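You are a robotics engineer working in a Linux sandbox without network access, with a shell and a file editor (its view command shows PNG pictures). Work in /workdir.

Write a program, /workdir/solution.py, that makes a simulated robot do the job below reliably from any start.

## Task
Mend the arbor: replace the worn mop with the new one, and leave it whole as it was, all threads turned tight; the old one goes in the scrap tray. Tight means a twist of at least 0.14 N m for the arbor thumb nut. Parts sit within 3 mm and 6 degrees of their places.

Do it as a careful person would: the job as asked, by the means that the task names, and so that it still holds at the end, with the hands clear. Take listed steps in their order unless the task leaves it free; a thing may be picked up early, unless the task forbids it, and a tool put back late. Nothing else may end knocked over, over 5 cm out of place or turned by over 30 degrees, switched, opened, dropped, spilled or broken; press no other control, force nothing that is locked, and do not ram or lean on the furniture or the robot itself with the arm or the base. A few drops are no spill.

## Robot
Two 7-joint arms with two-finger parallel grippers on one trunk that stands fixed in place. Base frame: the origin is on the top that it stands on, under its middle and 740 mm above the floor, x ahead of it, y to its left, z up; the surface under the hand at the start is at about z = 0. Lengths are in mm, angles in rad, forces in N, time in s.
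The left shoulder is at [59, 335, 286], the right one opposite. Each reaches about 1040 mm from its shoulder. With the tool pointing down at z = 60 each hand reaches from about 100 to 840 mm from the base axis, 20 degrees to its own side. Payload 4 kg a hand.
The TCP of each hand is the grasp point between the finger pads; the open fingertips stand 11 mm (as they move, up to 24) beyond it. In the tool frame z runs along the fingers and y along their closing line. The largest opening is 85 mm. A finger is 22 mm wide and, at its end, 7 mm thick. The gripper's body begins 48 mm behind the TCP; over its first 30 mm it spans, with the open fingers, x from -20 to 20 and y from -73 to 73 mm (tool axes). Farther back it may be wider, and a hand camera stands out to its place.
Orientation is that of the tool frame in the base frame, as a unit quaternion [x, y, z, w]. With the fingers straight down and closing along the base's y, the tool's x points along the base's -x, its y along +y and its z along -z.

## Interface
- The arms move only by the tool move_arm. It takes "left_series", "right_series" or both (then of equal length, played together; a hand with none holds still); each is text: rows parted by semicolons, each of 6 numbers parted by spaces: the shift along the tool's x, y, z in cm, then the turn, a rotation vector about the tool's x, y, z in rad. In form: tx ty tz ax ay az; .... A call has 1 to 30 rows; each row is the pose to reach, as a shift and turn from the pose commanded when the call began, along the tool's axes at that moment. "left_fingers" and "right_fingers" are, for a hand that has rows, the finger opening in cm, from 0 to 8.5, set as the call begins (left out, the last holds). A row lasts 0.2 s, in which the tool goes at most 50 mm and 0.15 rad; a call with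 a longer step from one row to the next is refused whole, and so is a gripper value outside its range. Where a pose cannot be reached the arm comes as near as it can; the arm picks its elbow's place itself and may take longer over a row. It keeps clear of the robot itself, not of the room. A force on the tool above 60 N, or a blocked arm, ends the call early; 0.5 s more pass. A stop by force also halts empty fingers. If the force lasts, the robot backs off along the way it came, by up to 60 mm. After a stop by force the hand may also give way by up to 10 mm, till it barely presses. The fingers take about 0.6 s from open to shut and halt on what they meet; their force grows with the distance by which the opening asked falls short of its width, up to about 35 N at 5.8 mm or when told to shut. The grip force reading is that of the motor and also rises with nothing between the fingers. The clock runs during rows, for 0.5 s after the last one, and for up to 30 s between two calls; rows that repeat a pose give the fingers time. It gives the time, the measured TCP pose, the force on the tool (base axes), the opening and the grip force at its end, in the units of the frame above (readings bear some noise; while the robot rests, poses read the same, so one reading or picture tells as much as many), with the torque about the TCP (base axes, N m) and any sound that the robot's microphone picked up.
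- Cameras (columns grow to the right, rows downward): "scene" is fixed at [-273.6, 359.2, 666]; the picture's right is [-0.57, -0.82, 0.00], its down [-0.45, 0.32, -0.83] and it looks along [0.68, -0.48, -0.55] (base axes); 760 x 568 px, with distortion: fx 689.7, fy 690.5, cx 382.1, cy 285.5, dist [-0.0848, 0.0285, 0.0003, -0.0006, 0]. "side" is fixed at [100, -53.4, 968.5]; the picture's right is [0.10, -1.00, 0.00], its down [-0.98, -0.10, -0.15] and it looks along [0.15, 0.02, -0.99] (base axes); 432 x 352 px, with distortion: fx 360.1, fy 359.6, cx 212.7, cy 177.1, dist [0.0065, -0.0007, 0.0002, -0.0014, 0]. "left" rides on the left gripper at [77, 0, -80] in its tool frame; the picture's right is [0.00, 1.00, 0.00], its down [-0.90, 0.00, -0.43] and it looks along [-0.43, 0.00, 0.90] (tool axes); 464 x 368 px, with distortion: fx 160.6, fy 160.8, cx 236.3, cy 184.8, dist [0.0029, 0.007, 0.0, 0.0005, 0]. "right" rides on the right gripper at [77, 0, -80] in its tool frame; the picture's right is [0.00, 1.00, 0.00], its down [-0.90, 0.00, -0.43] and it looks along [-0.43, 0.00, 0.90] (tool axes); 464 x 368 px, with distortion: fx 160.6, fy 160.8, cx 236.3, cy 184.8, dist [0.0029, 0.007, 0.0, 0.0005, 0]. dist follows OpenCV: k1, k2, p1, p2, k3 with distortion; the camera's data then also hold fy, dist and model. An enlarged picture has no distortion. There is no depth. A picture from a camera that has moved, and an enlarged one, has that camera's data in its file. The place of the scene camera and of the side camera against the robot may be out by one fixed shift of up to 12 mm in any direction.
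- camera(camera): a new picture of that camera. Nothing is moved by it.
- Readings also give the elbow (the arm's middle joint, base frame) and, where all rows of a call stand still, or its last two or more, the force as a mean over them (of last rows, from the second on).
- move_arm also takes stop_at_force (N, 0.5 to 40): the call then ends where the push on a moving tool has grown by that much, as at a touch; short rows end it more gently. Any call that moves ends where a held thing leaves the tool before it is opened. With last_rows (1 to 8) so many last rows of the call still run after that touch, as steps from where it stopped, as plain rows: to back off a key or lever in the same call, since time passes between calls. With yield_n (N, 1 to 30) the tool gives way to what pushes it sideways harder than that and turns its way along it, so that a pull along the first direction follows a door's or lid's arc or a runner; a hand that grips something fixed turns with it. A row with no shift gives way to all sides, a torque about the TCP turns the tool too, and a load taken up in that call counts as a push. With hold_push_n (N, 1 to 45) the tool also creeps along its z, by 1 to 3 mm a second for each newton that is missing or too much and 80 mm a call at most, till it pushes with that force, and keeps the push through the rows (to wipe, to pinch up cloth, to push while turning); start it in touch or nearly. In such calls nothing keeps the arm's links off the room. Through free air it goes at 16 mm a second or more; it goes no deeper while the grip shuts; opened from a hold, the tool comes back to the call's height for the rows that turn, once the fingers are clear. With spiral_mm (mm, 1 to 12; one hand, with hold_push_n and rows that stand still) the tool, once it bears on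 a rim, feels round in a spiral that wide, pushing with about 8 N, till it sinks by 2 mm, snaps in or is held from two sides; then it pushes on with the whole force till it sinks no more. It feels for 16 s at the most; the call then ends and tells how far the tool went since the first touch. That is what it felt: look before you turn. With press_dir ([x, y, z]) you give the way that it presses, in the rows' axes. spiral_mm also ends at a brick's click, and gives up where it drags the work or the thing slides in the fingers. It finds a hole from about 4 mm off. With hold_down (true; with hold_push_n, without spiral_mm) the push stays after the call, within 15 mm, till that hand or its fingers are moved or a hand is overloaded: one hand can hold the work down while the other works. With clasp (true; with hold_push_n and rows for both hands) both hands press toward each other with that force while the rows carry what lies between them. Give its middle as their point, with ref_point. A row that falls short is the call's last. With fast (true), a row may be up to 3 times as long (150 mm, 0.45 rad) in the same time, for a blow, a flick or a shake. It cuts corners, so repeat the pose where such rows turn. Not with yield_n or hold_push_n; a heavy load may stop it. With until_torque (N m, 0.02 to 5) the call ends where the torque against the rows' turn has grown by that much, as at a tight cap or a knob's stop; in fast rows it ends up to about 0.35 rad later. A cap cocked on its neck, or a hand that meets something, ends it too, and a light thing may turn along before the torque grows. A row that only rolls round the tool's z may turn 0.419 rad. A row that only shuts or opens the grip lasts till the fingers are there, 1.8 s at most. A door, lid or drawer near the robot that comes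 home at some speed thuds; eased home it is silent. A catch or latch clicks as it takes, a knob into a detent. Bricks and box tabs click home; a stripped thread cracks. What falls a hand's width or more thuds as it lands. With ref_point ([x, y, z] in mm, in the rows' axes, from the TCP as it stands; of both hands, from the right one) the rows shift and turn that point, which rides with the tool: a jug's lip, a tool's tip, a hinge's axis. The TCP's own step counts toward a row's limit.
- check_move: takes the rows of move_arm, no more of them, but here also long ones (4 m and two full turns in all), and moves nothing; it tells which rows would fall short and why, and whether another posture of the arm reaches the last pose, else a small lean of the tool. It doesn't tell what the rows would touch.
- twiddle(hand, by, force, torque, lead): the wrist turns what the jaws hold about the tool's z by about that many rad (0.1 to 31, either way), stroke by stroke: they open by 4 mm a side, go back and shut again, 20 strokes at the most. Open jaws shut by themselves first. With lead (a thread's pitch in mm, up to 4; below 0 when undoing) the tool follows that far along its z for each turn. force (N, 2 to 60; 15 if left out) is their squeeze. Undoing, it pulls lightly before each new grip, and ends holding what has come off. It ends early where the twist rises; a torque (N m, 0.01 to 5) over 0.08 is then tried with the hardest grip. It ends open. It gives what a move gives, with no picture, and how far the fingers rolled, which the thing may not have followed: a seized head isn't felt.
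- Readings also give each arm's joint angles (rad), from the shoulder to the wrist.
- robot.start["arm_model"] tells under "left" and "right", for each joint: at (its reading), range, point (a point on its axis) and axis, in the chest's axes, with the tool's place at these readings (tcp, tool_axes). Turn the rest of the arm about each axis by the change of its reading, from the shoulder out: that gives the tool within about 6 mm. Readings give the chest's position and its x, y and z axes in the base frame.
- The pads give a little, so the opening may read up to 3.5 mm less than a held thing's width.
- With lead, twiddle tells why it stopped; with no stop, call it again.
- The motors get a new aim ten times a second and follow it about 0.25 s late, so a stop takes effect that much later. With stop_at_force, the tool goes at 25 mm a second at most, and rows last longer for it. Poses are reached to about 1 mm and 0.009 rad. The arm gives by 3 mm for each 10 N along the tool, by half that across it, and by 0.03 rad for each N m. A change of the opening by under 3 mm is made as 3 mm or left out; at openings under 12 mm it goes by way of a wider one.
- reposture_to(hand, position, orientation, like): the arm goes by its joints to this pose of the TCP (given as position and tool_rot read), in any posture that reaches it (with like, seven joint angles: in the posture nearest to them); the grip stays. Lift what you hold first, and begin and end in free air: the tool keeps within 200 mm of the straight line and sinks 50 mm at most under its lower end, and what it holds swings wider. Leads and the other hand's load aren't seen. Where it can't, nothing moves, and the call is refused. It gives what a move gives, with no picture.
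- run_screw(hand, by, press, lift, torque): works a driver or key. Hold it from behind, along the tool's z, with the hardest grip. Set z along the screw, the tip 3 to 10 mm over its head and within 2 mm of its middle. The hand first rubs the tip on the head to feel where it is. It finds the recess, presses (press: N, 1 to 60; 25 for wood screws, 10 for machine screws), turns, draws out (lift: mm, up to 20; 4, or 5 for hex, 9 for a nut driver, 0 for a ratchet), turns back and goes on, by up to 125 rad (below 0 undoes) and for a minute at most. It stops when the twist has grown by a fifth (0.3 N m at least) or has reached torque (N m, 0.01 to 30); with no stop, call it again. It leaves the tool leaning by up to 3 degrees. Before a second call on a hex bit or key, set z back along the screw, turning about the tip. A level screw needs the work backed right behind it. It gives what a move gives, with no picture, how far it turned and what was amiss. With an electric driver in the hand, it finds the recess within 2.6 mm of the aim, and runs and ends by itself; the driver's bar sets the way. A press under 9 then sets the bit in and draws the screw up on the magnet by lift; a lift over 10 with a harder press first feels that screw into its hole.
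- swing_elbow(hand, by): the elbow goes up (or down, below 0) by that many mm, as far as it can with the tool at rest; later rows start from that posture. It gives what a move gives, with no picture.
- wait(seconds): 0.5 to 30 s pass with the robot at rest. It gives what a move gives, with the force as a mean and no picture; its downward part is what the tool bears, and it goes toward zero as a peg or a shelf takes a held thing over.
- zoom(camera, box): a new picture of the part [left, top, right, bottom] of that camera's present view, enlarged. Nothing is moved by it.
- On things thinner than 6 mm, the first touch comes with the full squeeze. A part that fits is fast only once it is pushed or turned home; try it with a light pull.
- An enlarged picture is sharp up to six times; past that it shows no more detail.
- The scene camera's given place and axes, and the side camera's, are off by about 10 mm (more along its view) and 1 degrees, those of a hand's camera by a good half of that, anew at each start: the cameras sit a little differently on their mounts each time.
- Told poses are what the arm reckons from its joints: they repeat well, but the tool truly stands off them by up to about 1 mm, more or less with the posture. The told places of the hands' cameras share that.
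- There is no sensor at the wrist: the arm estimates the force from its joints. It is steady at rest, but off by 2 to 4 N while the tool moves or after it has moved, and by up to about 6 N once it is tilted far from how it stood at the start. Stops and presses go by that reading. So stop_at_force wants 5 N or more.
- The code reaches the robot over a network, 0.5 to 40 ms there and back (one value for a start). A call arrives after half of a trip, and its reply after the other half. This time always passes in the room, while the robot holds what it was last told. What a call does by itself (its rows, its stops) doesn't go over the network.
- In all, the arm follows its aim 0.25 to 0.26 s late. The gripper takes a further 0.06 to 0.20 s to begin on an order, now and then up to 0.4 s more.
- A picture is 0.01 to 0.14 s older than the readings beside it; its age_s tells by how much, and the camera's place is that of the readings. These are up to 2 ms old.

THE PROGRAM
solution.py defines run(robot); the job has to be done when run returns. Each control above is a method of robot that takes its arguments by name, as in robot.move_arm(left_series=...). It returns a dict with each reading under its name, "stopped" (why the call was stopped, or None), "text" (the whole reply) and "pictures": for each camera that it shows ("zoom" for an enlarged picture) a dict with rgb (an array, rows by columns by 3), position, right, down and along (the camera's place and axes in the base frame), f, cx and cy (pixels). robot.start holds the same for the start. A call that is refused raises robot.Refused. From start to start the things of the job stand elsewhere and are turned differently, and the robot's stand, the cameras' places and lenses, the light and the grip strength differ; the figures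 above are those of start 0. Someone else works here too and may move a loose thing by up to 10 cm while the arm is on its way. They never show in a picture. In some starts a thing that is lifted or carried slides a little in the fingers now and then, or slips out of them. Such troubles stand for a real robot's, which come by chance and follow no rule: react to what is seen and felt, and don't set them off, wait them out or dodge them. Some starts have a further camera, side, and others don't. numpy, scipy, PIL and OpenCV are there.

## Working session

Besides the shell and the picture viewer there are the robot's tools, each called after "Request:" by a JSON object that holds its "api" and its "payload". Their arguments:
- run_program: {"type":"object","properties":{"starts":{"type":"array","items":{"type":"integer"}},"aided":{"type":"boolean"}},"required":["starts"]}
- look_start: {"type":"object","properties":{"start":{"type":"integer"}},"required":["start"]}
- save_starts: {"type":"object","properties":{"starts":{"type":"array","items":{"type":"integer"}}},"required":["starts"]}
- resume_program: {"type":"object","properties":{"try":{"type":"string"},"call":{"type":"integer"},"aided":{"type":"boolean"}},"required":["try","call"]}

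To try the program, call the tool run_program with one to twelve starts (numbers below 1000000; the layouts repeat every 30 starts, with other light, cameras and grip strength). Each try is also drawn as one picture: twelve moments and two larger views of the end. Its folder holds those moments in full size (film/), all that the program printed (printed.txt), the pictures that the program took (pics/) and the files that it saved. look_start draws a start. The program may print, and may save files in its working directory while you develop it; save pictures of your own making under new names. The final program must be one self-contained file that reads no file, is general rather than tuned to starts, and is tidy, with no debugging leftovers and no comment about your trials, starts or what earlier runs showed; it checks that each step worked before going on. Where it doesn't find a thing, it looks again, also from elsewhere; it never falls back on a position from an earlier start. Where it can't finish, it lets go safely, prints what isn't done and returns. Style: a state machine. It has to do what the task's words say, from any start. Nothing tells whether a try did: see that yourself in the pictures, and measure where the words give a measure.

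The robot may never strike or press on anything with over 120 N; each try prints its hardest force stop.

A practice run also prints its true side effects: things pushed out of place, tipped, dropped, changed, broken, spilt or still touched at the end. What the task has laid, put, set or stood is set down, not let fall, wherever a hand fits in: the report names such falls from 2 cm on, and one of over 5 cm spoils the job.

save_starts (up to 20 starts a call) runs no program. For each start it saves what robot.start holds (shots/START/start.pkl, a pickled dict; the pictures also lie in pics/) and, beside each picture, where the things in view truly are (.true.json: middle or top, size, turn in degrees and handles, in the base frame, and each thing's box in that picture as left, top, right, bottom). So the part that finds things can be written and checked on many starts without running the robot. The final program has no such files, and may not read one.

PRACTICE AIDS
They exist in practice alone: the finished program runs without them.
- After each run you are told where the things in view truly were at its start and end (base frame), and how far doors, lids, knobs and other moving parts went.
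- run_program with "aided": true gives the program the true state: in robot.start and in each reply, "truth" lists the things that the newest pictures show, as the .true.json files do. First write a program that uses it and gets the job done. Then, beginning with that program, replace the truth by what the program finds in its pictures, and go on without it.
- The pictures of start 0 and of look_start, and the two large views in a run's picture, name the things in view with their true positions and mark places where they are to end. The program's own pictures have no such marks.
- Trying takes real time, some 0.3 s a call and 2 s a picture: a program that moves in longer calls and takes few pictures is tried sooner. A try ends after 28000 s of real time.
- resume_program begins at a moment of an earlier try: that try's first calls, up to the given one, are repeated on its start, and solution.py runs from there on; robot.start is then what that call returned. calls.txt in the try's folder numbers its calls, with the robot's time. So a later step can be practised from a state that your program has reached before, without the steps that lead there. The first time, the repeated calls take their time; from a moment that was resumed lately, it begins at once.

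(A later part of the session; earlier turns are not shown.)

```bash
cd /workdir && cat src/40_job.py
```

```text
# ---------------------------------------------------------------- the job

OVER_ARBOR = 185.0                                  # TCP height at which the empty fingers clear the nut
OVER_PART = 62.0                                    # over a loose part's middle, to look at it
SURVEY_POSES = (OVERVIEW, np.array([380.0, 190.0, 300.0]), np.array([380.0, -120.0, 300.0]))
CALIBRATION_VIEWS = (((0, 0, 90), 0), ((0, 70, 60), 0), ((60, 0, 60), 0),  # the nut in the tool frame; turn
                     ((0, -70, 60), 0), ((0, 0, 45), 0), ((0, 0, 45), -0.6), ((0, 0, 45), -math.pi))
FIRM = TIGHT + 0.07                                 # leaves room for the noise of the torque reading
SETBACKS = 6                                        # allowed for each state and part


class State(Enum):
    START = auto()
    FIND_ARBOR = auto()
    CALIBRATE = auto()
    PLAN = auto()
    LOCATE = auto()
    SEARCH = auto()
    GRASP = auto()
    UNSCREW = auto()
    LIFT = auto()
    SET_DOWN = auto()
    STAND_UP = auto()
    FIT_ON = auto()
    THREAD_ON = auto()
    SCREW_DOWN = auto()
    TIGHTEN = auto()
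    CHECK_SEAT = auto()
    LOST = auto()
    INSPECT = auto()
    GIVE_UP = auto()
    REPORT = auto()
    DONE = auto()


class Job:
    """What is known of the work, and one method for each state; each returns the next state."""

    def __init__(self, robot):
        self.robot = robot
        self.arm = Arm(robot)
        self.state = State.START
        self.table = None                           # the latest survey
        self.arbor = None                           # x, y of the spindle
        self.stack = list(OLD_STACK)                # what is on it, from below
        self.lying = {}                             # loose parts, as last seen
        self.part = NUT                             # the one being worked on
        self.hold = None                            # how it sits in the fingers, in the tool frame
        self.taken_square = True                    # false if it was leaning when it was gripped
        self.shunned = []                           # yaws at which it could not be gripped
        self.pegs = []
        self.nut_rise = 0.0                         # of the nut over its seat
        self.calibrated = self.scrapped = self.tight = False
        self.setbacks = Counter()

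    def run(self):
        while self.state is not State.DONE:
            try:
                self.state = getattr(self, self.state.name.lower())()
            except Dropped:
                self.state = State.LOST
            except (self.robot.Refused, ValueError, cv2.error) as error:
                print(f"{self.state.name} cannot go on: {error}")
                note("TRACEBACK", _tb.format_exc())
                self.state = State.REPORT if self.state is State.GIVE_UP else State.GIVE_UP

    @property
    def holding(self):
        return self.arm.load is not None

    def retry(self, state, trouble):
        print(f"{self.part.name}: {trouble}")
        self.setbacks[self.state, self.part] += 1
        return state if self.setbacks[self.state, self.part] <= SETBACKS else State.GIVE_UP

    # ------------------------------------------------------------ moving

    def rise(self, **options):
        if self.arm.aim[2] < TRAVEL - 1:
            self.arm.move(aloft(self.arm.aim, self.arm.normal), **options)

    def travel(self, place, yaw, normal=UP, opening=None):
        """Go up, across and down to a pose in free air. False if something was in the way."""
        arm, above = self.arm, aloft(place, normal)
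        if distance(place, arm.aim) > 12 or abs(yaw - arm.yaw) > 0.2:
            self.rise()
            if not arm.move(above, yaw, normal, rest=1, opening=opening) and not arm.stopped:
                arm.unfold()
                arm.move(above, yaw, normal, rest=1)
        if place[2] < arm.aim[2] - 20 and not arm.move(place, yaw, normal, step=5, opening=opening, stop_at_force=12):
            self.rise()
            return False
        return arm.move(place, yaw, normal, rest=1, opening=opening)

    def arbor_yaw(self):
        return yaw_range(self.arbor)[1]

    def tall_things(self):
        things = ROBOT_FEET + [BACK_OF_BENCH, (*self.arbor, 30, 145), (*self.arbor, 70, BASE_HEIGHT)]
        things += [(x + 45, y, 30, 265) for x, y, _ in self.table.leaflet_foot()]
        tray = self.table.tray()
        return things if tray is None else things + [(*tray[:2], 80, TRAY_RIM)]

    def easiest(self, point, pose_at, axis=UP, liked=0.0):
        """Of the poses over a point, one for each yaw, that which suits a part with the given axis best."""
        part, tall = self.part, self.tall_things()
        low = self.pegs + [at(fit.top, other.radius) for other, fit in self.lying.items() if other is not part]

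        def cost(pose):
            axes = tool_axes(pose.yaw, pose.normal)
            skew = skew_of(part, axes.T @ axis)
            return (abs(pose.yaw - liked) + strain(pose.place, axes, tall)
                    + 0.5 * pinch(pose.place, axes, part.opening, low)
                    + 20 * (abs(axis @ axes[:, 1]) + abs(axes[2, 1])) + 15 * max(0, -skew - UNDERHAND)
                    + sum(4 * max(0, 1 - abs(math.sin(pose.yaw - yaw)) / 0.7) for yaw in self.shunned))

        first, last = yaw_range(point)
        return min(map(pose_at, [np.clip(liked, first, last), *np.linspace(first, last, 66)]), key=cost)

    def grip_for(self, fit, liked):
        return self.easiest(fit.top, lambda yaw: gripping_pose(self.part, fit, yaw), fit.axis, liked)

    def grips_part(self):
        return -4.5 < self.arm.gap - 2 * self.part.radius < 1.0

    # ------------------------------------------------------------ looking

    def map_from(self, place):
        self.travel(place, min(0.0, yaw_range(place)[1]), opening=None if self.holding else 85)
        return TableMap([self.arm.zoom(tile) for tile in TableMap.TILES])

    def sight(self, part, middle, least, anyhow=True, ground=None):
        """The part as seen close to `middle`, or None; with the picture."""
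        view = self.arm.look(middle, part.radius + 16)
        fit = fit_part(view, part, middle, least, anyhow, ground)
        note("sight", part.name, middle, fit)
        return fit, view

    def sight_loose(self, middle):
        """The loose part in work, put exactly on its level if it rests on one, or None."""
        part = self.part
        fit, view = self.sight(part, middle, GOOD_FIT, ground=max(0.0, middle[2] - part.radius))
        if fit is None:
            return None
        middle = middle_of(part, fit)
        seen = middle[2] - SEEN_HIGH
        known = min(np.array(LEVELS) + resting_height(part, fit.axis), key=lambda z: abs(z - seen))
        on_level = abs(known - seen) < (6 if abs(fit.axis[2]) < 0.1 else 2.5)
        fit = fit._replace(top=fit.top - middle + view.shifted(middle, known if on_level else seen))
        if part.radius > 20:
            self.pegs += find_pegs(view, part, fit)
        return fit

    def sight_stack(self):
        """Look whether the uppermost part is on the spindle, and note where the arbor stands."""
        part = self.stack[-1]
        fit, view = self.sight(part, at(self.arbor, self.underside(part) + part.height / 2), FAIR_FIT, anyhow=False)
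        if fit is None:
            return False
        rise = fit.top[2] - SEEN_HIGH - part.seat - part.height
        if not -3.5 < rise < 3.5 + THREAD_LENGTH * (part is NUT):
            return False
        if part is NUT:
            self.nut_rise = min(rise, THREAD_LENGTH) if rise > 1 else 0.0
        self.arbor = view.shifted(fit.top, self.underside(part) + part.height)[:2]
        return True

    def underside(self, part):
        return part.seat + (self.nut_rise if part is NUT else 0)

    def sight_held(self):
        """Look how the part sits in the fingers now. False if it doesn't show."""
        arm, part = self.arm, self.part
        fit, view = self.sight(part, arm.position + arm.axes @ middle_of(part, self.hold), FAIR_FIT)
        if fit is None:
            return False
        along = view.tool[:, 2]
        slid = (fit.top - view.tcp) @ along - self.hold.top[2]
        top = view.shifted(fit.top, fit.top @ along - slid / 2, along) if abs(slid) < 2 else fit.top
        self.hold = Fit(view.tool.T @ (top - view.tcp), view.tool.T @ fit.axis, fit.score)
        note("held", part.name, slid, self.hold)
        return True

    # ------------------------------------------------------------ states: getting ready

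    def start(self):
        park_left_hand(self.robot)
        self.arm.unfold()
        self.arm.balance_white()
        return State.FIND_ARBOR

    def find_arbor(self):
        part = self.stack[-1]
        for pose in SURVEY_POSES:
            self.table = self.map_from(pose)
            for base in self.table.arbors():
                self.arbor = base[:2]
                top = at(base, self.underside(part) + part.height)
                self.travel(at(base, 230) - tool_axes(self.arbor_yaw())[:, 0] * 35 * self.holding, self.arbor_yaw())
                view = self.arm.look(top, part.radius + 45)
                guess = search_level(view, part.edges, top, 40)[0]
                fit = refine(view, part.edges, guess.top, UP, (8, 8, 15, 0), slack=1.5)
                note("arbor", base, guess, fit)
                if fit.score > GOOD_FIT:
                    self.arbor = guess.top[:2]
                    return State.PLAN if self.calibrated else State.CALIBRATE
        return self.retry(State.FIND_ARBOR, "the arbor is not in sight")

    def calibrate(self):
        arm, yaw, sightings = self.arm, self.arbor_yaw(), []
        top = at(self.arbor, NUT.seat + NUT.height)
        for offset, turn in CALIBRATION_VIEWS:
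            self.travel(top - tool_axes(yaw + turn) @ offset + 12 * UP, yaw + turn)
            view = arm.look(top, 32)
            fit = search_level(view, NUT.edges, top, 16)[0]
            for slack in (1.5, 1.0):
                fit = refine(view, NUT.edges, fit.top, UP, (8, 8, 15, 0), slack)
            if fit.score < GOOD_FIT:
                break
            sightings.append((view, view.axes @ (fit.top - view.place)))
            arm.mount, top, misses = solve_mount(sightings, top[2])
        if len(sightings) < len(CALIBRATION_VIEWS) or misses.max() > 1.5 or np.abs(arm.mount[:3]).max() > 30:
            arm.mount = np.zeros(6)
            return self.retry(State.FIND_ARBOR, "its views do not agree")
        note("mount", arm.mount[:3], np.degrees(arm.mount[3:]), top, misses)
        self.arbor, self.calibrated = top[:2], True
        self.table = self.map_from(OVERVIEW)
        return State.PLAN

    def plan(self):
        if self.holding:
            if abs(skew_of(self.part, self.hold.axis)) > 0.07:
                return State.STAND_UP
            if not self.belongs_next(self.part):
                return State.SET_DOWN
            return State.FIT_ON if self.taken_square else self.retry(State.SET_DOWN, "it leaned when it was gripped")
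        if tuple(self.stack) != NEW_STACK[:len(self.stack)]:
            part = self.stack[-1]
        elif not self.scrapped:
            part = WORN_MOP
        elif tuple(self.stack) != NEW_STACK:
            part = NEW_STACK[len(self.stack)]
        elif not self.tight:
            part = NUT
        else:
            return State.INSPECT
        if part is not self.part:
            self.part, self.shunned, self.pegs = part, [], []
        return State.LOCATE

    def belongs_next(self, part):
        return (*self.stack, part) == NEW_STACK[:len(self.stack) + 1]

    # ------------------------------------------------------------ states: taking a part

    def locate(self):
        part = self.part
        if part in self.stack:
            self.travel(at(self.arbor, OVER_ARBOR), self.arbor_yaw(), opening=part.opening)
            return State.GRASP if self.sight_stack() else self.retry(State.FIND_ARBOR, "not where it was")
        if part not in self.lying:
            return State.SEARCH
        if not self.approach(self.lying.pop(part)):
            return self.retry(State.SEARCH, "not where it was")
        return State.GRASP

    def approach(self, fit):
        """Bring the open hand over a loose part that is thought to lie so, turned so that it can be gripped."""
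        arm, part = self.arm, self.part
        yaw, other_side_tried = self.grip_for(fit, 0.0).yaw, False
        for _ in range(5):
            middle = middle_of(part, fit)
            if not self.travel(middle + OVER_PART * UP, yaw, reach_normal(middle), part.opening):
                return False
            seen = self.sight_loose(middle)
            if seen is None and other_side_tried:
                return False
            if seen is None:
                self.shunned.append(yaw)
                yaw, other_side_tried = self.grip_for(fit, yaw).yaw, True
                self.shunned.pop()
                continue
            fit, yaw = seen, self.grip_for(seen, arm.yaw).yaw
            if distance(middle_of(part, fit), middle) < 6 and abs(yaw - arm.yaw) < 0.3:
                self.lying[part] = fit
                return True
        return False

    def guesses(self):
        """How the loose part may lie: where its outline shows; on a later round also where only its colour does."""
        part, table = self.part, self.table
        hidden = [at(table.behind(at(self.arbor, z)), 35) for z in (70, 100, 130)]
        hidden += [(x, y, radius + 30) for x, y, radius, _ in ROBOT_FEET]
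        leaflet = table.leaflet_foot()
        outlined, coloured = [], []
        for spot in table.blots(part):
            note("blot", spot, min(distance(spot, other) - other[2] for other in hidden))
            if any(distance(spot, other) < other[2] for other in hidden):
                continue
            fit, view = self.sight(part, spot - part.height / 2 * UP, GOOD_FIT)
            if fit is not None:
                middle = middle_of(part, fit)
                height = np.clip(middle[2], *(resting_height(part, fit.axis) + np.array([0, BASE_HEIGHT])))
                outlined.append(fit._replace(top=fit.top - middle + view.shifted(middle, height)))
            if spot[0] < 420 and all(distance(spot, foot) > 60 for foot in leaflet):
                coloured += [Fit(view.shifted(spot, level + part.height), UP, 0.0) for level in (4, BASE_HEIGHT)]
        return outlined + coloured * (self.setbacks[State.SEARCH, part] > 0)

    def search(self):
        for pose in SURVEY_POSES:
            self.table = self.map_from(pose)
            if any(self.approach(guess) for guess in self.guesses()):
                return State.PLAN
        return self.retry(State.SEARCH, "not in sight")

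    def grasp(self):
        arm, part = self.arm, self.part
        if part in self.stack:
            fit = Fit(at(self.arbor, self.underside(part) + part.height), UP, 1.0)
            place, yaw, normal = gripping_pose(part, fit, arm.yaw)
        else:
            fit = self.lying[part]
            place, yaw, normal = self.grip_for(fit, arm.yaw)
        above = place + normal * (arm.aim[2] - place[2]) / normal[2]
        arm.move(above, yaw, normal)
        arm.move(place + 12 * normal, step=5, stop_at_force=8) and arm.move(place, step=2, stop_at_force=7)
        if np.linalg.norm(arm.position - place) < 3:
            arm.move(place, rest=1)
            arm.grip(0)
            if self.grips_part():
                self.hold = Fit(arm.axes.T @ (fit.top - arm.position) * [1, 0, 1],
                                unit(arm.axes.T @ fit.axis * [1, 0, 1]), 1.0)
                self.taken_square = lean(fit.axis) < 1
                if part is NUT and part in self.stack:
                    return State.UNSCREW if WORN_MOP in self.stack else State.THREAD_ON
                return State.LIFT
            arm.grip(part.opening)
        arm.move(above, step=10)
        self.shunned.append(yaw)
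        return self.retry(State.LOCATE, "the fingers did not get round it")

    def nut_comes_free(self):
        """Pull lightly: a nut that is off its thread follows the hand."""
        arm, start = self.arm, self.arm.aim
        before = arm.position[2]
        arm.move(start + 4.5 * UP, step=1.5)
        if arm.position[2] - before > 2.5 and self.grips_part():
            return True
        arm.move(start)
        return False

    def regrip_nut(self, yaw):
        arm = self.arm
        arm.grip(NUT.opening)
        arm.roll(yaw - arm.yaw, rest=1)
        arm.follow_measured()
        arm.move(at(self.arbor, self.underside(NUT) + NUT.grip), rest=1)
        arm.grip(0)
        return self.grips_part()

    def unscrew(self):
        arm = self.arm
        first, last = yaw_range(self.arbor)
        for _ in range(12):
            if not self.regrip_nut(first):
                break
            arm.roll(last - first)
            self.nut_rise = min(THREAD_LENGTH, self.nut_rise + PITCH * (arm.yaw - first) / math.tau)
            if self.nut_comes_free():
                self.nut_rise = THREAD_LENGTH
                return State.LIFT
        self.let_go()
        return self.retry(State.LOCATE, "it does not come off")

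    def let_go(self):
        self.arm.grip(self.part.opening)
        self.arm.move(self.arm.aim + 40 * self.arm.normal, step=10)

    def slide_to(self, z, step, force):
        """Slide the held part along the spindle; where it binds, ease it to each side in turn."""
        arm, middle = self.arm, self.arm.aim
        for side in ((0.7, 0), (-0.7, 0), (0, 0.7), (0, -0.7), (0, 0)):
            if arm.move(at(arm.aim, z), step=step, stop_at_force=force) and abs(arm.position[2] - z) < 2:
                return True
            arm.move(at(middle[:2] + side, arm.position[2]))
        return False

    def lift(self):
        arm, part = self.arm, self.part
        arm.load = arm.gap
        if part in self.stack:
            self.stack.pop()
            if not self.slide_to(SPINDLE_TIP + part.grip + 8, 4, 12):
                self.stack.append(part)
                arm.move(at(arm.aim, self.underside(part) + part.grip), step=2, stop_at_force=7)
                self.let_go()
                return self.retry(State.LOCATE, "it binds on the spindle")
        else:
            del self.lying[part]
            arm.move(arm.aim + 25 * arm.normal, step=8)
        self.rise(step=25)
        return State.PLAN

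    # ------------------------------------------------------------ states: putting it down or on

    def free_spots(self, room_wanted):
        """Places on the bare table, and for each a cost that is lowest where it is roomy and handy."""
        spots, room = self.table.free_spots()
        for part, fit in self.lying.items():
            room = np.minimum(room, distance(spots, fit.top) - part.radius)
        away = distance(spots, self.arbor)
        shortfalls = (room_wanted - room, 115 - away, spots[:, 0] - 420, 190 - distance(spots, [0, 0]),
                      3 * (255 - distance(spots, SHOULDER)))
        return np.c_[spots, np.zeros(len(spots))], 0.05 * away + np.maximum(0, shortfalls).sum(0)

    def find_tray(self):
        """The middle of the tray's floor, from a fresh look close by."""
        tray = self.table.tray()
        for pose in (None, *SURVEY_POSES):
            if pose is not None:
                self.table = self.map_from(pose)
                tray = self.table.tray()
            if tray is not None:
                tray = self.map_from(at(tray + [45, 0, 0], TRAVEL)).tray()
            if tray is not None:
                return at(tray, TRAY_FLOOR)
        return None

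    def lay(self, pose):
        """Lower the held part until it touches, and let go. False if something was in the way."""
        if not self.travel(pose.place + 14 * UP, pose.yaw, pose.normal):
            self.table = self.map_from(OVERVIEW)
            return False
        self.arm.move(pose.place - 7 * UP, step=1, stop_at_force=5)
        self.let_go()
        return True

    def set_down(self):
        part = self.part
        spots, cost = self.free_spots(50)
        spot = self.find_tray() if part is WORN_MOP else spots[cost.argmin()]
        if spot is None:
            return self.retry(State.SET_DOWN, "the tray is not in sight")
        if not self.lay(self.easiest(spot, lambda yaw: laying_pose(part, self.hold, spot, yaw))):
            return self.retry(State.SET_DOWN, "its place is taken")
        fit = self.sight_loose(spot + part.height / 2 * UP)
        if fit is None:
            return State.LOST
        self.lying[part] = fit
        self.scrapped |= part is WORN_MOP
        return State.PLAN

    def stand_up(self):
        """Lay a part that sits askew in the fingers with a leaning hand; a nut upside down takes two goes."""
        part, tall = self.part, self.tall_things()
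        spots, costs = self.free_spots(70)
        choices = []
        for yaw in np.arange(-7, 2, 0.25):
            offset, _, normal = laying_pose(part, self.hold, np.zeros(3), yaw)
            axes = tool_axes(yaw, normal)
            choices += [(costs[i] + 4 * strain(spots[i] + offset, axes, tall), i, yaw)
                        for i in np.flatnonzero(costs < costs.min() + 35)[::5]
                        if yaw_range(spots[i])[0] + 0.5 < yaw < yaw_range(spots[i])[1] - 0.5]
        _, i, yaw = min(choices)
        note("stand", min(choices), spots[i], self.hold, skew_of(part, self.hold.axis))
        pose = laying_pose(part, self.hold, spots[i], yaw)
        if not self.lay(pose):
            return self.retry(State.STAND_UP, "there is no room to stand it up")
        self.rise()
        axis = tool_axes(yaw, pose.normal) @ self.hold.axis
        axis = unit(at(axis, 0)) if 60 < lean(axis) < 120 else UP
        self.lying[part] = Fit(spots[i] + resting_height(part, axis) * UP + part.height / 2 * axis, axis, 0.0)
        return self.retry(State.PLAN, "laid down to stand it upright")

    def fit_on(self):
        arm, part, yaw = self.arm, self.part, self.arbor_yaw()
        self.travel(at(self.arbor, TRAVEL - 5) - 35 * tool_axes(yaw)[:, 0], yaw)
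        if not self.sight_stack():
            return self.retry(State.FIND_ARBOR, "the arbor has moved")
        tip = at(self.arbor, SPINDLE_TIP)
        fit = refine(arm.look(tip, 15), SPINDLE_EDGES, tip, UP, (1.5, 1.5, 0, 0))
        note("tip", tip, fit)
        if fit.score > GOOD_FIT and distance(fit.top, tip) < 1.5:
            tip = fit.top
        if not self.sight_held():
            return self.retry(State.SET_DOWN, "it does not show in the fingers")
        if abs(skew_of(part, self.hold.axis)) > 0.07:
            return State.STAND_UP
        touch = tip + part.height / 2 * UP - tool_axes(yaw) @ middle_of(part, self.hold)
        touch = touch + OFFSET  # note
        seat = touch[2] - SPINDLE_TIP + part.seat + THREAD_LENGTH * (part is NUT)
        arm.move(touch + 15 * UP)
        arm.move(touch + 4 * UP, step=5, rest=2)
        arm.move(touch - 7 * UP, step=1, stop_at_force=8)
        note("entered", touch[2] - arm.position[2])
        if arm.position[2] > touch[2] - 2.2:
            arm.feel_in()
            note("felt", touch[2] - arm.position[2])
        if seat + 4 < arm.position[2] < touch[2] - 2.2:
            self.slide_to(seat + 4, 3, 10) and arm.move(at(arm.aim, seat - 6), step=1, stop_at_force=7)
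        note("seated", arm.position[2] - seat)
        if arm.position[2] > seat + 1.5:
            self.slide_to(touch[2] + 8, 4, 12)
            return self.retry(State.SET_DOWN, "it caught on the spindle")
        self.stack.append(part)
        if part is NUT:
            arm.load, self.nut_rise = None, THREAD_LENGTH
            return State.THREAD_ON
        self.let_go()
        return State.CHECK_SEAT

    def check_seat(self):
        self.travel(at(self.arbor, OVER_ARBOR), self.arbor_yaw())
        if not self.sight_stack():
            return self.retry(State.FIND_ARBOR, "it does not show on its seat")
        if self.part is NUT and self.nut_rise:
            self.tight = False
            return self.retry(State.PLAN, "it is not down on the collar")
        return State.PLAN

    # ------------------------------------------------------------ states: screwing the nut on

    def stroke_down(self):
        """Turn the nut clockwise as far as the wrist goes, or until it resists."""
        arm, start = self.arm, self.arm.yaw
        arm.roll(yaw_range(self.arbor)[0] + 0.1 - start, until_torque=0.22 if self.nut_rise < 2 * PITCH else 0.45)
        self.nut_rise = max(0.0, self.nut_rise - PITCH * (start - arm.yaw) / math.tau)

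    def twist_on_nut(self):
        """Turn on a little and let go: the fall of the torque reading is the twist that the nut bore."""
        arm = self.arm
        arm.roll(-0.15, step=0.04, rest=2)
        loaded = arm.twist
        arm.grip(NUT.opening)
        arm.roll(0.0, rest=1)
        note("twist", loaded - arm.twist, self.nut_rise)
        return loaded - arm.twist

    def thread_on(self):
        arm = self.arm
        for _ in range(4):
            arm.move(arm.aim - 1.5 * UP)
            self.stroke_down()
            arm.move(at(arm.aim, arm.position[2]))
            if not self.nut_comes_free():
                return State.SCREW_DOWN
            arm.move(arm.aim - 7 * UP, step=1, stop_at_force=6)
            self.nut_rise = THREAD_LENGTH
            if not self.regrip_nut(self.arbor_yaw()):
                break
        self.let_go()
        return self.retry(State.LOCATE, "it does not catch the thread")

    def screw_down(self):
        arm = self.arm
        first, last = yaw_range(self.arbor)
        for _ in range(30):
            if not self.regrip_nut(last if arm.yaw < first + 0.9 else arm.yaw):
                break
            self.stroke_down()
            if (arm.stopped or not self.nut_rise) and self.twist_on_nut() > FIRM:
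                return State.TIGHTEN
        self.let_go()
        return self.retry(State.LOCATE, "it does not run down")

    def tighten(self):
        """Try again with a fresh grip: a tight nut resists as soon as the pads have settled on its knurl."""
        self.nut_rise = 0.0
        if self.regrip_nut(self.arbor_yaw()):
            self.stroke_down()
            if self.arm.yaw > self.arbor_yaw() - 0.8 and self.twist_on_nut() > FIRM:
                self.tight = True
                self.let_go()
                return State.CHECK_SEAT
        return self.retry(State.SCREW_DOWN, "it still turns")

    def lost(self):
        part = self.part
        self.lying.pop(part, None)
        if self.belongs_next(part) or (*self.stack, part) == OLD_STACK[:len(self.stack) + 1]:
            self.stack.append(part)
            self.travel(at(self.arbor, TRAVEL), self.arbor_yaw(), opening=85)
            if self.sight_stack():
                return self.retry(State.PLAN, "it slipped out onto the spindle")
            self.stack.pop()
        return self.retry(State.SEARCH, "it slipped out")

    # ------------------------------------------------------------ states: the end

    def inspect(self):
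        self.part = WORN_MOP
        tray = self.find_tray()
        if tray is None or not self.approach(Fit(tray + WORN_MOP.height * UP, UP, 0.0)):
            self.scrapped = False
            self.lying.pop(WORN_MOP, None)
            return self.retry(State.SEARCH, "it does not show in the tray")
        self.travel(OVERVIEW, 0.0, opening=85)
        return State.REPORT

    def give_up(self):
        if self.holding:
            spots, costs = self.free_spots(50)
            spot = spots[costs.argmin()]
            self.lay(self.easiest(spot, lambda yaw: laying_pose(self.part, self.hold, spot, yaw)))
        elif self.grips_part():
            self.let_go()
        self.travel(OVERVIEW, 0.0)
        return State.REPORT

    def report(self):
        undone = [f"the {part.name} is not on the arbor" for part in NEW_STACK if part not in self.stack]
        undone += ["the worn mop is not in the scrap tray"] * (not self.scrapped)
        undone += ["the thumb nut has not been turned tight"] * (not self.tight)
        print("Not done: " + "; ".join(undone) + "." if undone else
              "The arbor is mended and the worn mop lies in the scrap tray.")
        return State.DONE


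def find_pegs(view, part, fit):
    """Pegs of the board that show beside a part, as (x, y, radius)."""
    found = search_level(view, PEG_EDGES, at(fit.top, PEG_TOP), 50, count=12)
    return [at(peg.top, 3) for peg in found if peg.score > 0.48 and distance(peg.top, fit.top) > part.radius]


def run(robot):
    Job(robot).run()
```

```bash
cd /workdir && cat src/10_vision.py
```

```text
# ---------------------------------------------------------------- geometry

UP = np.array([0.0, 0.0, 1.0])
CAMERA_PLACE = np.array([77.0, 0.0, -80.0])         # nominal, in the tool frame
CAMERA_AXES = np.array([[0.0, 1.0, 0.0],            # right, down, along
                        [-0.9027, 0.0, -0.4303],
                        [-0.4303, 0.0, 0.9027]])


def unit(v):
    return np.asarray(v, float) / np.linalg.norm(v)


def rotation(vector):
    return Rotation.from_rotvec(vector).as_matrix()


def lean(axis):
    """The angle of an axis against the vertical, in degrees."""
    return math.degrees(math.acos(np.clip(axis[2], -1, 1)))


def tool_axes(yaw, normal=UP):
    """The tool pointing against `normal`; at yaw 0 its camera is on the robot's side."""
    upright = rotation(UP * yaw) @ np.diag([-1.0, 1.0, -1.0])
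    hinge = np.cross(UP, normal)
    sine = np.linalg.norm(hinge)
    if sine < 1e-6:
        return upright
    return rotation(hinge / sine * math.atan2(sine, normal[2])) @ upright


def at(xy, z):
    return np.array([xy[0], xy[1], z], float)


class View:
    """An undistorted hand-camera picture and the tool pose that it was taken from."""

    def __init__(self, picture, tcp, mount):
        told = np.array([picture["right"], picture["down"], picture["along"]])
        self.rgb = picture["rgb"]
        self.focal = picture["f"]
        self.principal = np.array([picture["cx"], picture["cy"]])
        self.tcp = np.array(tcp, float)
        self.tool = Rotation.from_matrix(told.T @ CAMERA_AXES).as_matrix()
        self.set_mount(mount)

    def set_mount(self, mount):
        self.place, self.axes = camera_pose(self.tcp, self.tool, mount)

    def project(self, points):
        local = (np.asarray(points) - self.place) @ self.axes.T
        return self.principal + self.focal * local[..., :2] / np.maximum(local[..., 2:], 1.0)

    def scale(self, point):
        """Pixels per mm at a point."""
        return self.focal / ((point - self.place) @ self.axes[2])

    def shifted(self, point, level, normal=UP):
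        """A seen point, moved along its line of sight until its height along `normal` is `level`."""
        ray = point - self.place
        return self.place + ray * (level - self.place @ normal) / (ray @ normal)

    def top_view(self, corner, shape, z, cell):
        """The picture laid on the level plane z: rows run along x, columns along y."""
        i, j = np.mgrid[:shape[0], :shape[1]]
        plane = np.stack([corner[0] + i * cell, corner[1] + j * cell, np.full(i.shape, z)], -1)
        pixels = self.project(plane).astype(np.float32)
        image = self.rgb.astype(np.float32)
        shrink = cell * self.scale(plane[shape[0] // 2, shape[1] // 2])
        if shrink > 1.3:
            image = cv2.GaussianBlur(image, (0, 0), min(3.0, 0.4 * shrink))
        top = cv2.remap(image, pixels, None, cv2.INTER_LINEAR, borderMode=cv2.BORDER_REPLICATE)
        return top, self.shows(pixels)

    def shows(self, pixels):
        return np.all((pixels >= 1) & (pixels <= np.array(self.rgb.shape[1::-1]) - 2), -1)


def camera_pose(tcp, tool, mount):
    """Place and axes of the hand camera; `mount` is its shift and turn off the nominal."""
    return tcp + tool @ (CAMERA_PLACE + mount[:3]), CAMERA_AXES @ rotation(mount[3:]).T @ tool.T


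# ---------------------------------------------------------------- finding round parts by their edges

Fit = namedtuple("Fit", "top axis score")
GOOD_FIT = 0.5                                      # for a loose part
FAIR_FIT = 0.42                                     # for one that is expected on the spindle or in the fingers
SEEN_HIGH = 0.8                                     # blurred edges make a part look this much nearer


def outline(edges, top, axis, eye):
    """Points and tangents of the edges of a round part, as seen from `eye`.

    An edge is (kind, radius, depth under the top face): a whole "ring", the "near" or
    "far" half of one, or the two "sides" of the wall between two depths.
    """
    towards = eye - top
    front = unit(towards - axis * (towards @ axis) + 1e-6)
    side = np.cross(axis, front)
    points, tangents = [], []
    for kind, radius, depth in edges:
        if kind == "sides":
            depths = np.arange(depth[0], depth[1], 0.7)[:, None]
            for sign in (-1, 1):
                points.append(top + sign * radius * side - depths * axis)
                tangents.append(np.tile(axis, (len(depths), 1)))
            continue
        start, span = {"ring": (0, 360), "near": (-75, 150), "far": (100, 160)}[kind]
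        count = int(np.clip(radius * 8, 48, 120) * span / 360)
        angle = np.radians(start + span * (np.arange(count) + 0.5) / count)[:, None]
        points.append(top - depth * axis + radius * (np.cos(angle) * front + np.sin(angle) * side))
        tangents.append(np.cos(angle) * side - np.sin(angle) * front)
    return np.vstack(points), np.vstack(tangents)


def edge_field(image, blur):
    """Edge strength (0 to 1) times the doubled edge direction, as a complex number a pixel."""
    tone = cv2.GaussianBlur(np.log(image.astype(np.float32) + 12), (0, 0), blur)
    across = cv2.Sobel(tone, cv2.CV_32F, 1, 0) / 8
    down = cv2.Sobel(tone, cv2.CV_32F, 0, 1) / 8
    field = np.sum((across + 1j * down) ** 2, -1)
    size = np.abs(field)
    floor = max(0.04 / blur, 2.5 * math.sqrt(np.percentile(size, 35)))
    return field / (size + 1e-9) * (size / (size + floor ** 2))


def search_level(view, edges, around, reach, count=1, axis=UP):
    """The likeliest places of a part with a given axis whose top lies level with `around`."""
    radius = max(edge[1] for edge in edges)
    cell = max(0.3, 1.0 / view.scale(around), reach / 250)
    points, tangents = outline(edges, around, axis, view.place)

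    def on_plane(p):
        rays = p - view.place
        return (view.place + rays * (around[2] - view.place[2]) / rays[:, 2:] - around)[:, :2] / cell

    spots = on_plane(points)
    along = on_plane(points + 0.1 * tangents) - spots
    normal = (along[:, 0] - 1j * along[:, 1]) / (np.hypot(*along.T) + 1e-9)
    half = int(np.abs(spots).max()) + 2
    kernel = np.zeros((2 * half + 1,) * 2, complex)
    np.add.at(kernel, tuple((np.round(spots).astype(int) + half).T), normal ** 2 / len(spots))

    size = int(reach / cell) + half
    corner = around[:2] - size * cell
    top, seen = view.top_view(corner, (2 * size + 1,) * 2, around[2], cell)
    field = edge_field(top, 1.0) * seen
    score = sum(cv2.filter2D(f.astype(np.float32), -1, k.astype(np.float32))
                for f, k in ((field.real, kernel.real), (field.imag, kernel.imag)))
    score = cv2.GaussianBlur(score, (0, 0), max(0.6, 0.025 * radius / cell))[half:-half, half:-half]
    found = []
    for _ in range(count):
        i, j = np.unravel_index(score.argmax(), score.shape)
        found.append(Fit(at(corner + (np.array([i, j]) + half) * cell, around[2]), axis, float(score[i, j])))
        cv2.circle(score, (int(j), int(i)), int(max(3.0, 0.3 * radius) / cell), -1.0, -1)
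    return found


def refine(view, edges, top, axis, freedom, slack=1.0):
    """Pull the part's outline onto the picture's edges.

    `freedom` holds how far (mm) the top may go along the base's x, y and z, and how far (rad)
    the axis may lean; `slack` is how far (mm) the outline may be off to begin with.
    """
    if not hasattr(view, "field"):
        view.field = edge_field(view.rgb, 1.0)
    top, axis = np.array(top, float), unit(axis)
    stiffness = 1.0 / np.maximum(np.array([*freedom, freedom[3]]), 1e-5) ** 2
    moved = np.zeros(5)
    score = 0.0
    for spread in np.r_[np.geomspace(max(1.0, slack * view.scale(top)), 0.9, 9), 0.9, 0.9]:
        points, tangents = outline(edges, top, axis, view.place)
        pixels = view.project(points)
        keep = view.shows(pixels)
        if keep.sum() < 0.4 * len(points):
            return Fit(top, axis, 0.0)
        points, tangents, pixels = points[keep], tangents[keep], pixels[keep]
        along = view.project(points + 0.05 * tangents) - pixels
        normal = along[:, ::-1] * [1, -1] / (np.hypot(*along.T)[:, None] + 1e-9)

        offsets = np.linspace(-2.5, 2.5, 21) * spread
        probes = (pixels[:, None] + offsets[None, :, None] * normal[:, None]).astype(np.float32)
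        found = (cv2.remap(view.field.real, probes, None, cv2.INTER_LINEAR)
                 + 1j * cv2.remap(view.field.imag, probes, None, cv2.INTER_LINEAR))
        match = np.maximum(0, (found * (normal[:, :1] - 1j * normal[:, 1:]) ** 2).real)
        score = float(match[:, 10].mean())
        pull = match ** 2 * np.exp(-0.5 * (offsets / spread) ** 2)
        weight = pull.max(1)
        error = (pull @ offsets) / (pull.sum(1) + 1e-6)

        hinges = [unit(np.cross(axis, [0.3, 1, 0.1]))]
        hinges.append(np.cross(axis, hinges[0]))
        motions = [np.broadcast_to(e, points.shape) for e in np.eye(3)]
        motions += [np.cross(hinge, points - top) for hinge in hinges]
        slope = np.stack([((view.project(points + 0.01 * m) - pixels) * normal).sum(1) / 0.01
                          for m in motions], 1)
        weighted = slope.T * weight / (10 * spread ** 2)
        step = np.linalg.solve(weighted @ slope + np.diag(stiffness),
                               weighted @ (1.6 * error) - stiffness * moved)
        moved += step
        top = top + step[:3]
        axis = rotation(step[3] * hinges[0] + step[4] * hinges[1]) @ axis
    return Fit(top, axis, score)


def best(fits):
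    return max(fits, key=lambda fit: fit.score)


def fit_upright(view, edges, around):
    """An upright part whose top is close to `around`."""
    guess = search_level(view, edges, around, 14)[0]
    level = refine(view, edges, guess.top, UP, (8, 8, 0, 0))
    return best(refine(view, edges, top, UP, (8, 8, 10, 0), slack) for top, slack in ((level.top, 0.4), (guess.top, 1.2)))


def resting_height(part, axis):
    """Of a part's middle over what it rests on."""
    return part.height / 2 * abs(axis[2]) + part.radius * np.linalg.norm(axis[:2])


def fit_aslant(view, part, edges, middle, ground):
    """A part that lies anyhow about `middle`, on the level `ground` if any; the fit is of the face that shows."""
    guesses = []
    for tilt, count in ((0.3, 6), (0.65, 10), (1.1, 14), (1.57, 30)):
        for axis in (rotation(UP * math.tau * i / count) @ rotation([0, tilt, 0]) @ UP for i in range(count)):
            if axis @ unit(view.place - middle) > 0.15:
                centre = middle if ground is None else view.shifted(middle, ground + resting_height(part, axis))
                guesses.append(search_level(view, edges, centre + axis * part.height / 2, 14, axis=axis)[0])
    guesses.sort(key=lambda fit: -fit.score)
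    return best(refine(view, edges, guess.top, guess.axis, (8, 8, 10, 0.3), slack=1.2) for guess in guesses[:6])


def ring_colour(view, fit, radius):
    """Red, green and blue along a ring on a part's face."""
    pixels = view.project(outline([("ring", radius, 0)], fit.top, fit.axis, view.place)[0])
    pixels = np.clip(pixels, 0, np.array(view.rgb.shape[1::-1]) - 1).astype(int)
    return np.median(view.rgb[pixels[:, 1], pixels[:, 0]], 0) + 8


def has_colours_of(part, view, fit):
    """Brass and leather are warm, in shade as in glare, and steel is not; only new cloth is paler than its hub."""
    hub, rim = (ring_colour(view, fit, radius) for radius in (6.5, 0.85 * part.radius))
    warmth = (hub[0] - hub[2]) / math.sqrt(hub[0])
    note("colours", part.name, fit.score, warmth, rim[1] / hub[1])
    if part in (WORN_MOP, NEW_MOP) and (rim[1] > 1.3 * hub[1]) != (part is NEW_MOP):
        return False
    return (warmth > 4) == part.warm


def fit_part(view, part, middle, least, anyhow, ground):
    """A part close to `middle`, or None. Unless it may lie `anyhow`, it is taken to be upright."""
    faces = [(part.edges, part.wall, False)] + [(NUT_UNDERSIDE, (), True)] * (anyhow and part is NUT)
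    found = []
    for edges, more, underside in faces:
        found.append((fit_upright(view, edges, middle + UP * part.height / 2), underside))
        if anyhow:
            aslant = fit_aslant(view, part, edges + more, middle, ground)
            if lean(aslant.axis) > 6 and aslant.axis @ unit(view.place - middle) > 0.2:
                found.append((aslant._replace(score=aslant.score - 0.04), underside))
    note("fits", part.name, [(round(f.score, 2), round(lean(f.axis)), u) for f, u in found])
    fit, underside = max(found, key=lambda entry: entry[0].score)
    if fit.score < least or not has_colours_of(part, view, fit):
        return None
    return turned_over(part, fit) if underside else fit


def turned_over(part, fit):
    return Fit(fit.top - part.height * fit.axis, -fit.axis, fit.score)


def middle_of(part, fit):
    return fit.top - fit.axis * part.height / 2


def solve_mount(sightings, height):
    """The camera's mount and the place of one fixed point, from views of that point.

    A sighting is (view, the point in that camera's axes). Returns the mount, the point and
    the miss of each sighting in mm.
    """
    def misses(x):
        out = []
        for view, seen in sightings:
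            place, axes = camera_pose(view.tcp, view.tool, x[:6])
            miss = axes @ (at(x[6:], height) - place) - seen
            ray = unit(seen)
            out.append(miss - 0.9 * ray * (miss @ ray))
        return np.array(out)

    def residuals(x):
        return np.r_[misses(x).ravel() / 0.25, x[:3] / 12, x[3:6] / 0.02]

    view, seen = sightings[0]
    first = np.r_[np.zeros(6), (view.place + view.axes.T @ seen)[:2]]
    x = least_squares(residuals, first, loss="soft_l1", x_scale=[1, 1, 1, 0.01, 0.01, 0.01, 1, 1]).x
    return x[:6], at(x[6:], height), np.linalg.norm(misses(x), axis=1)
```

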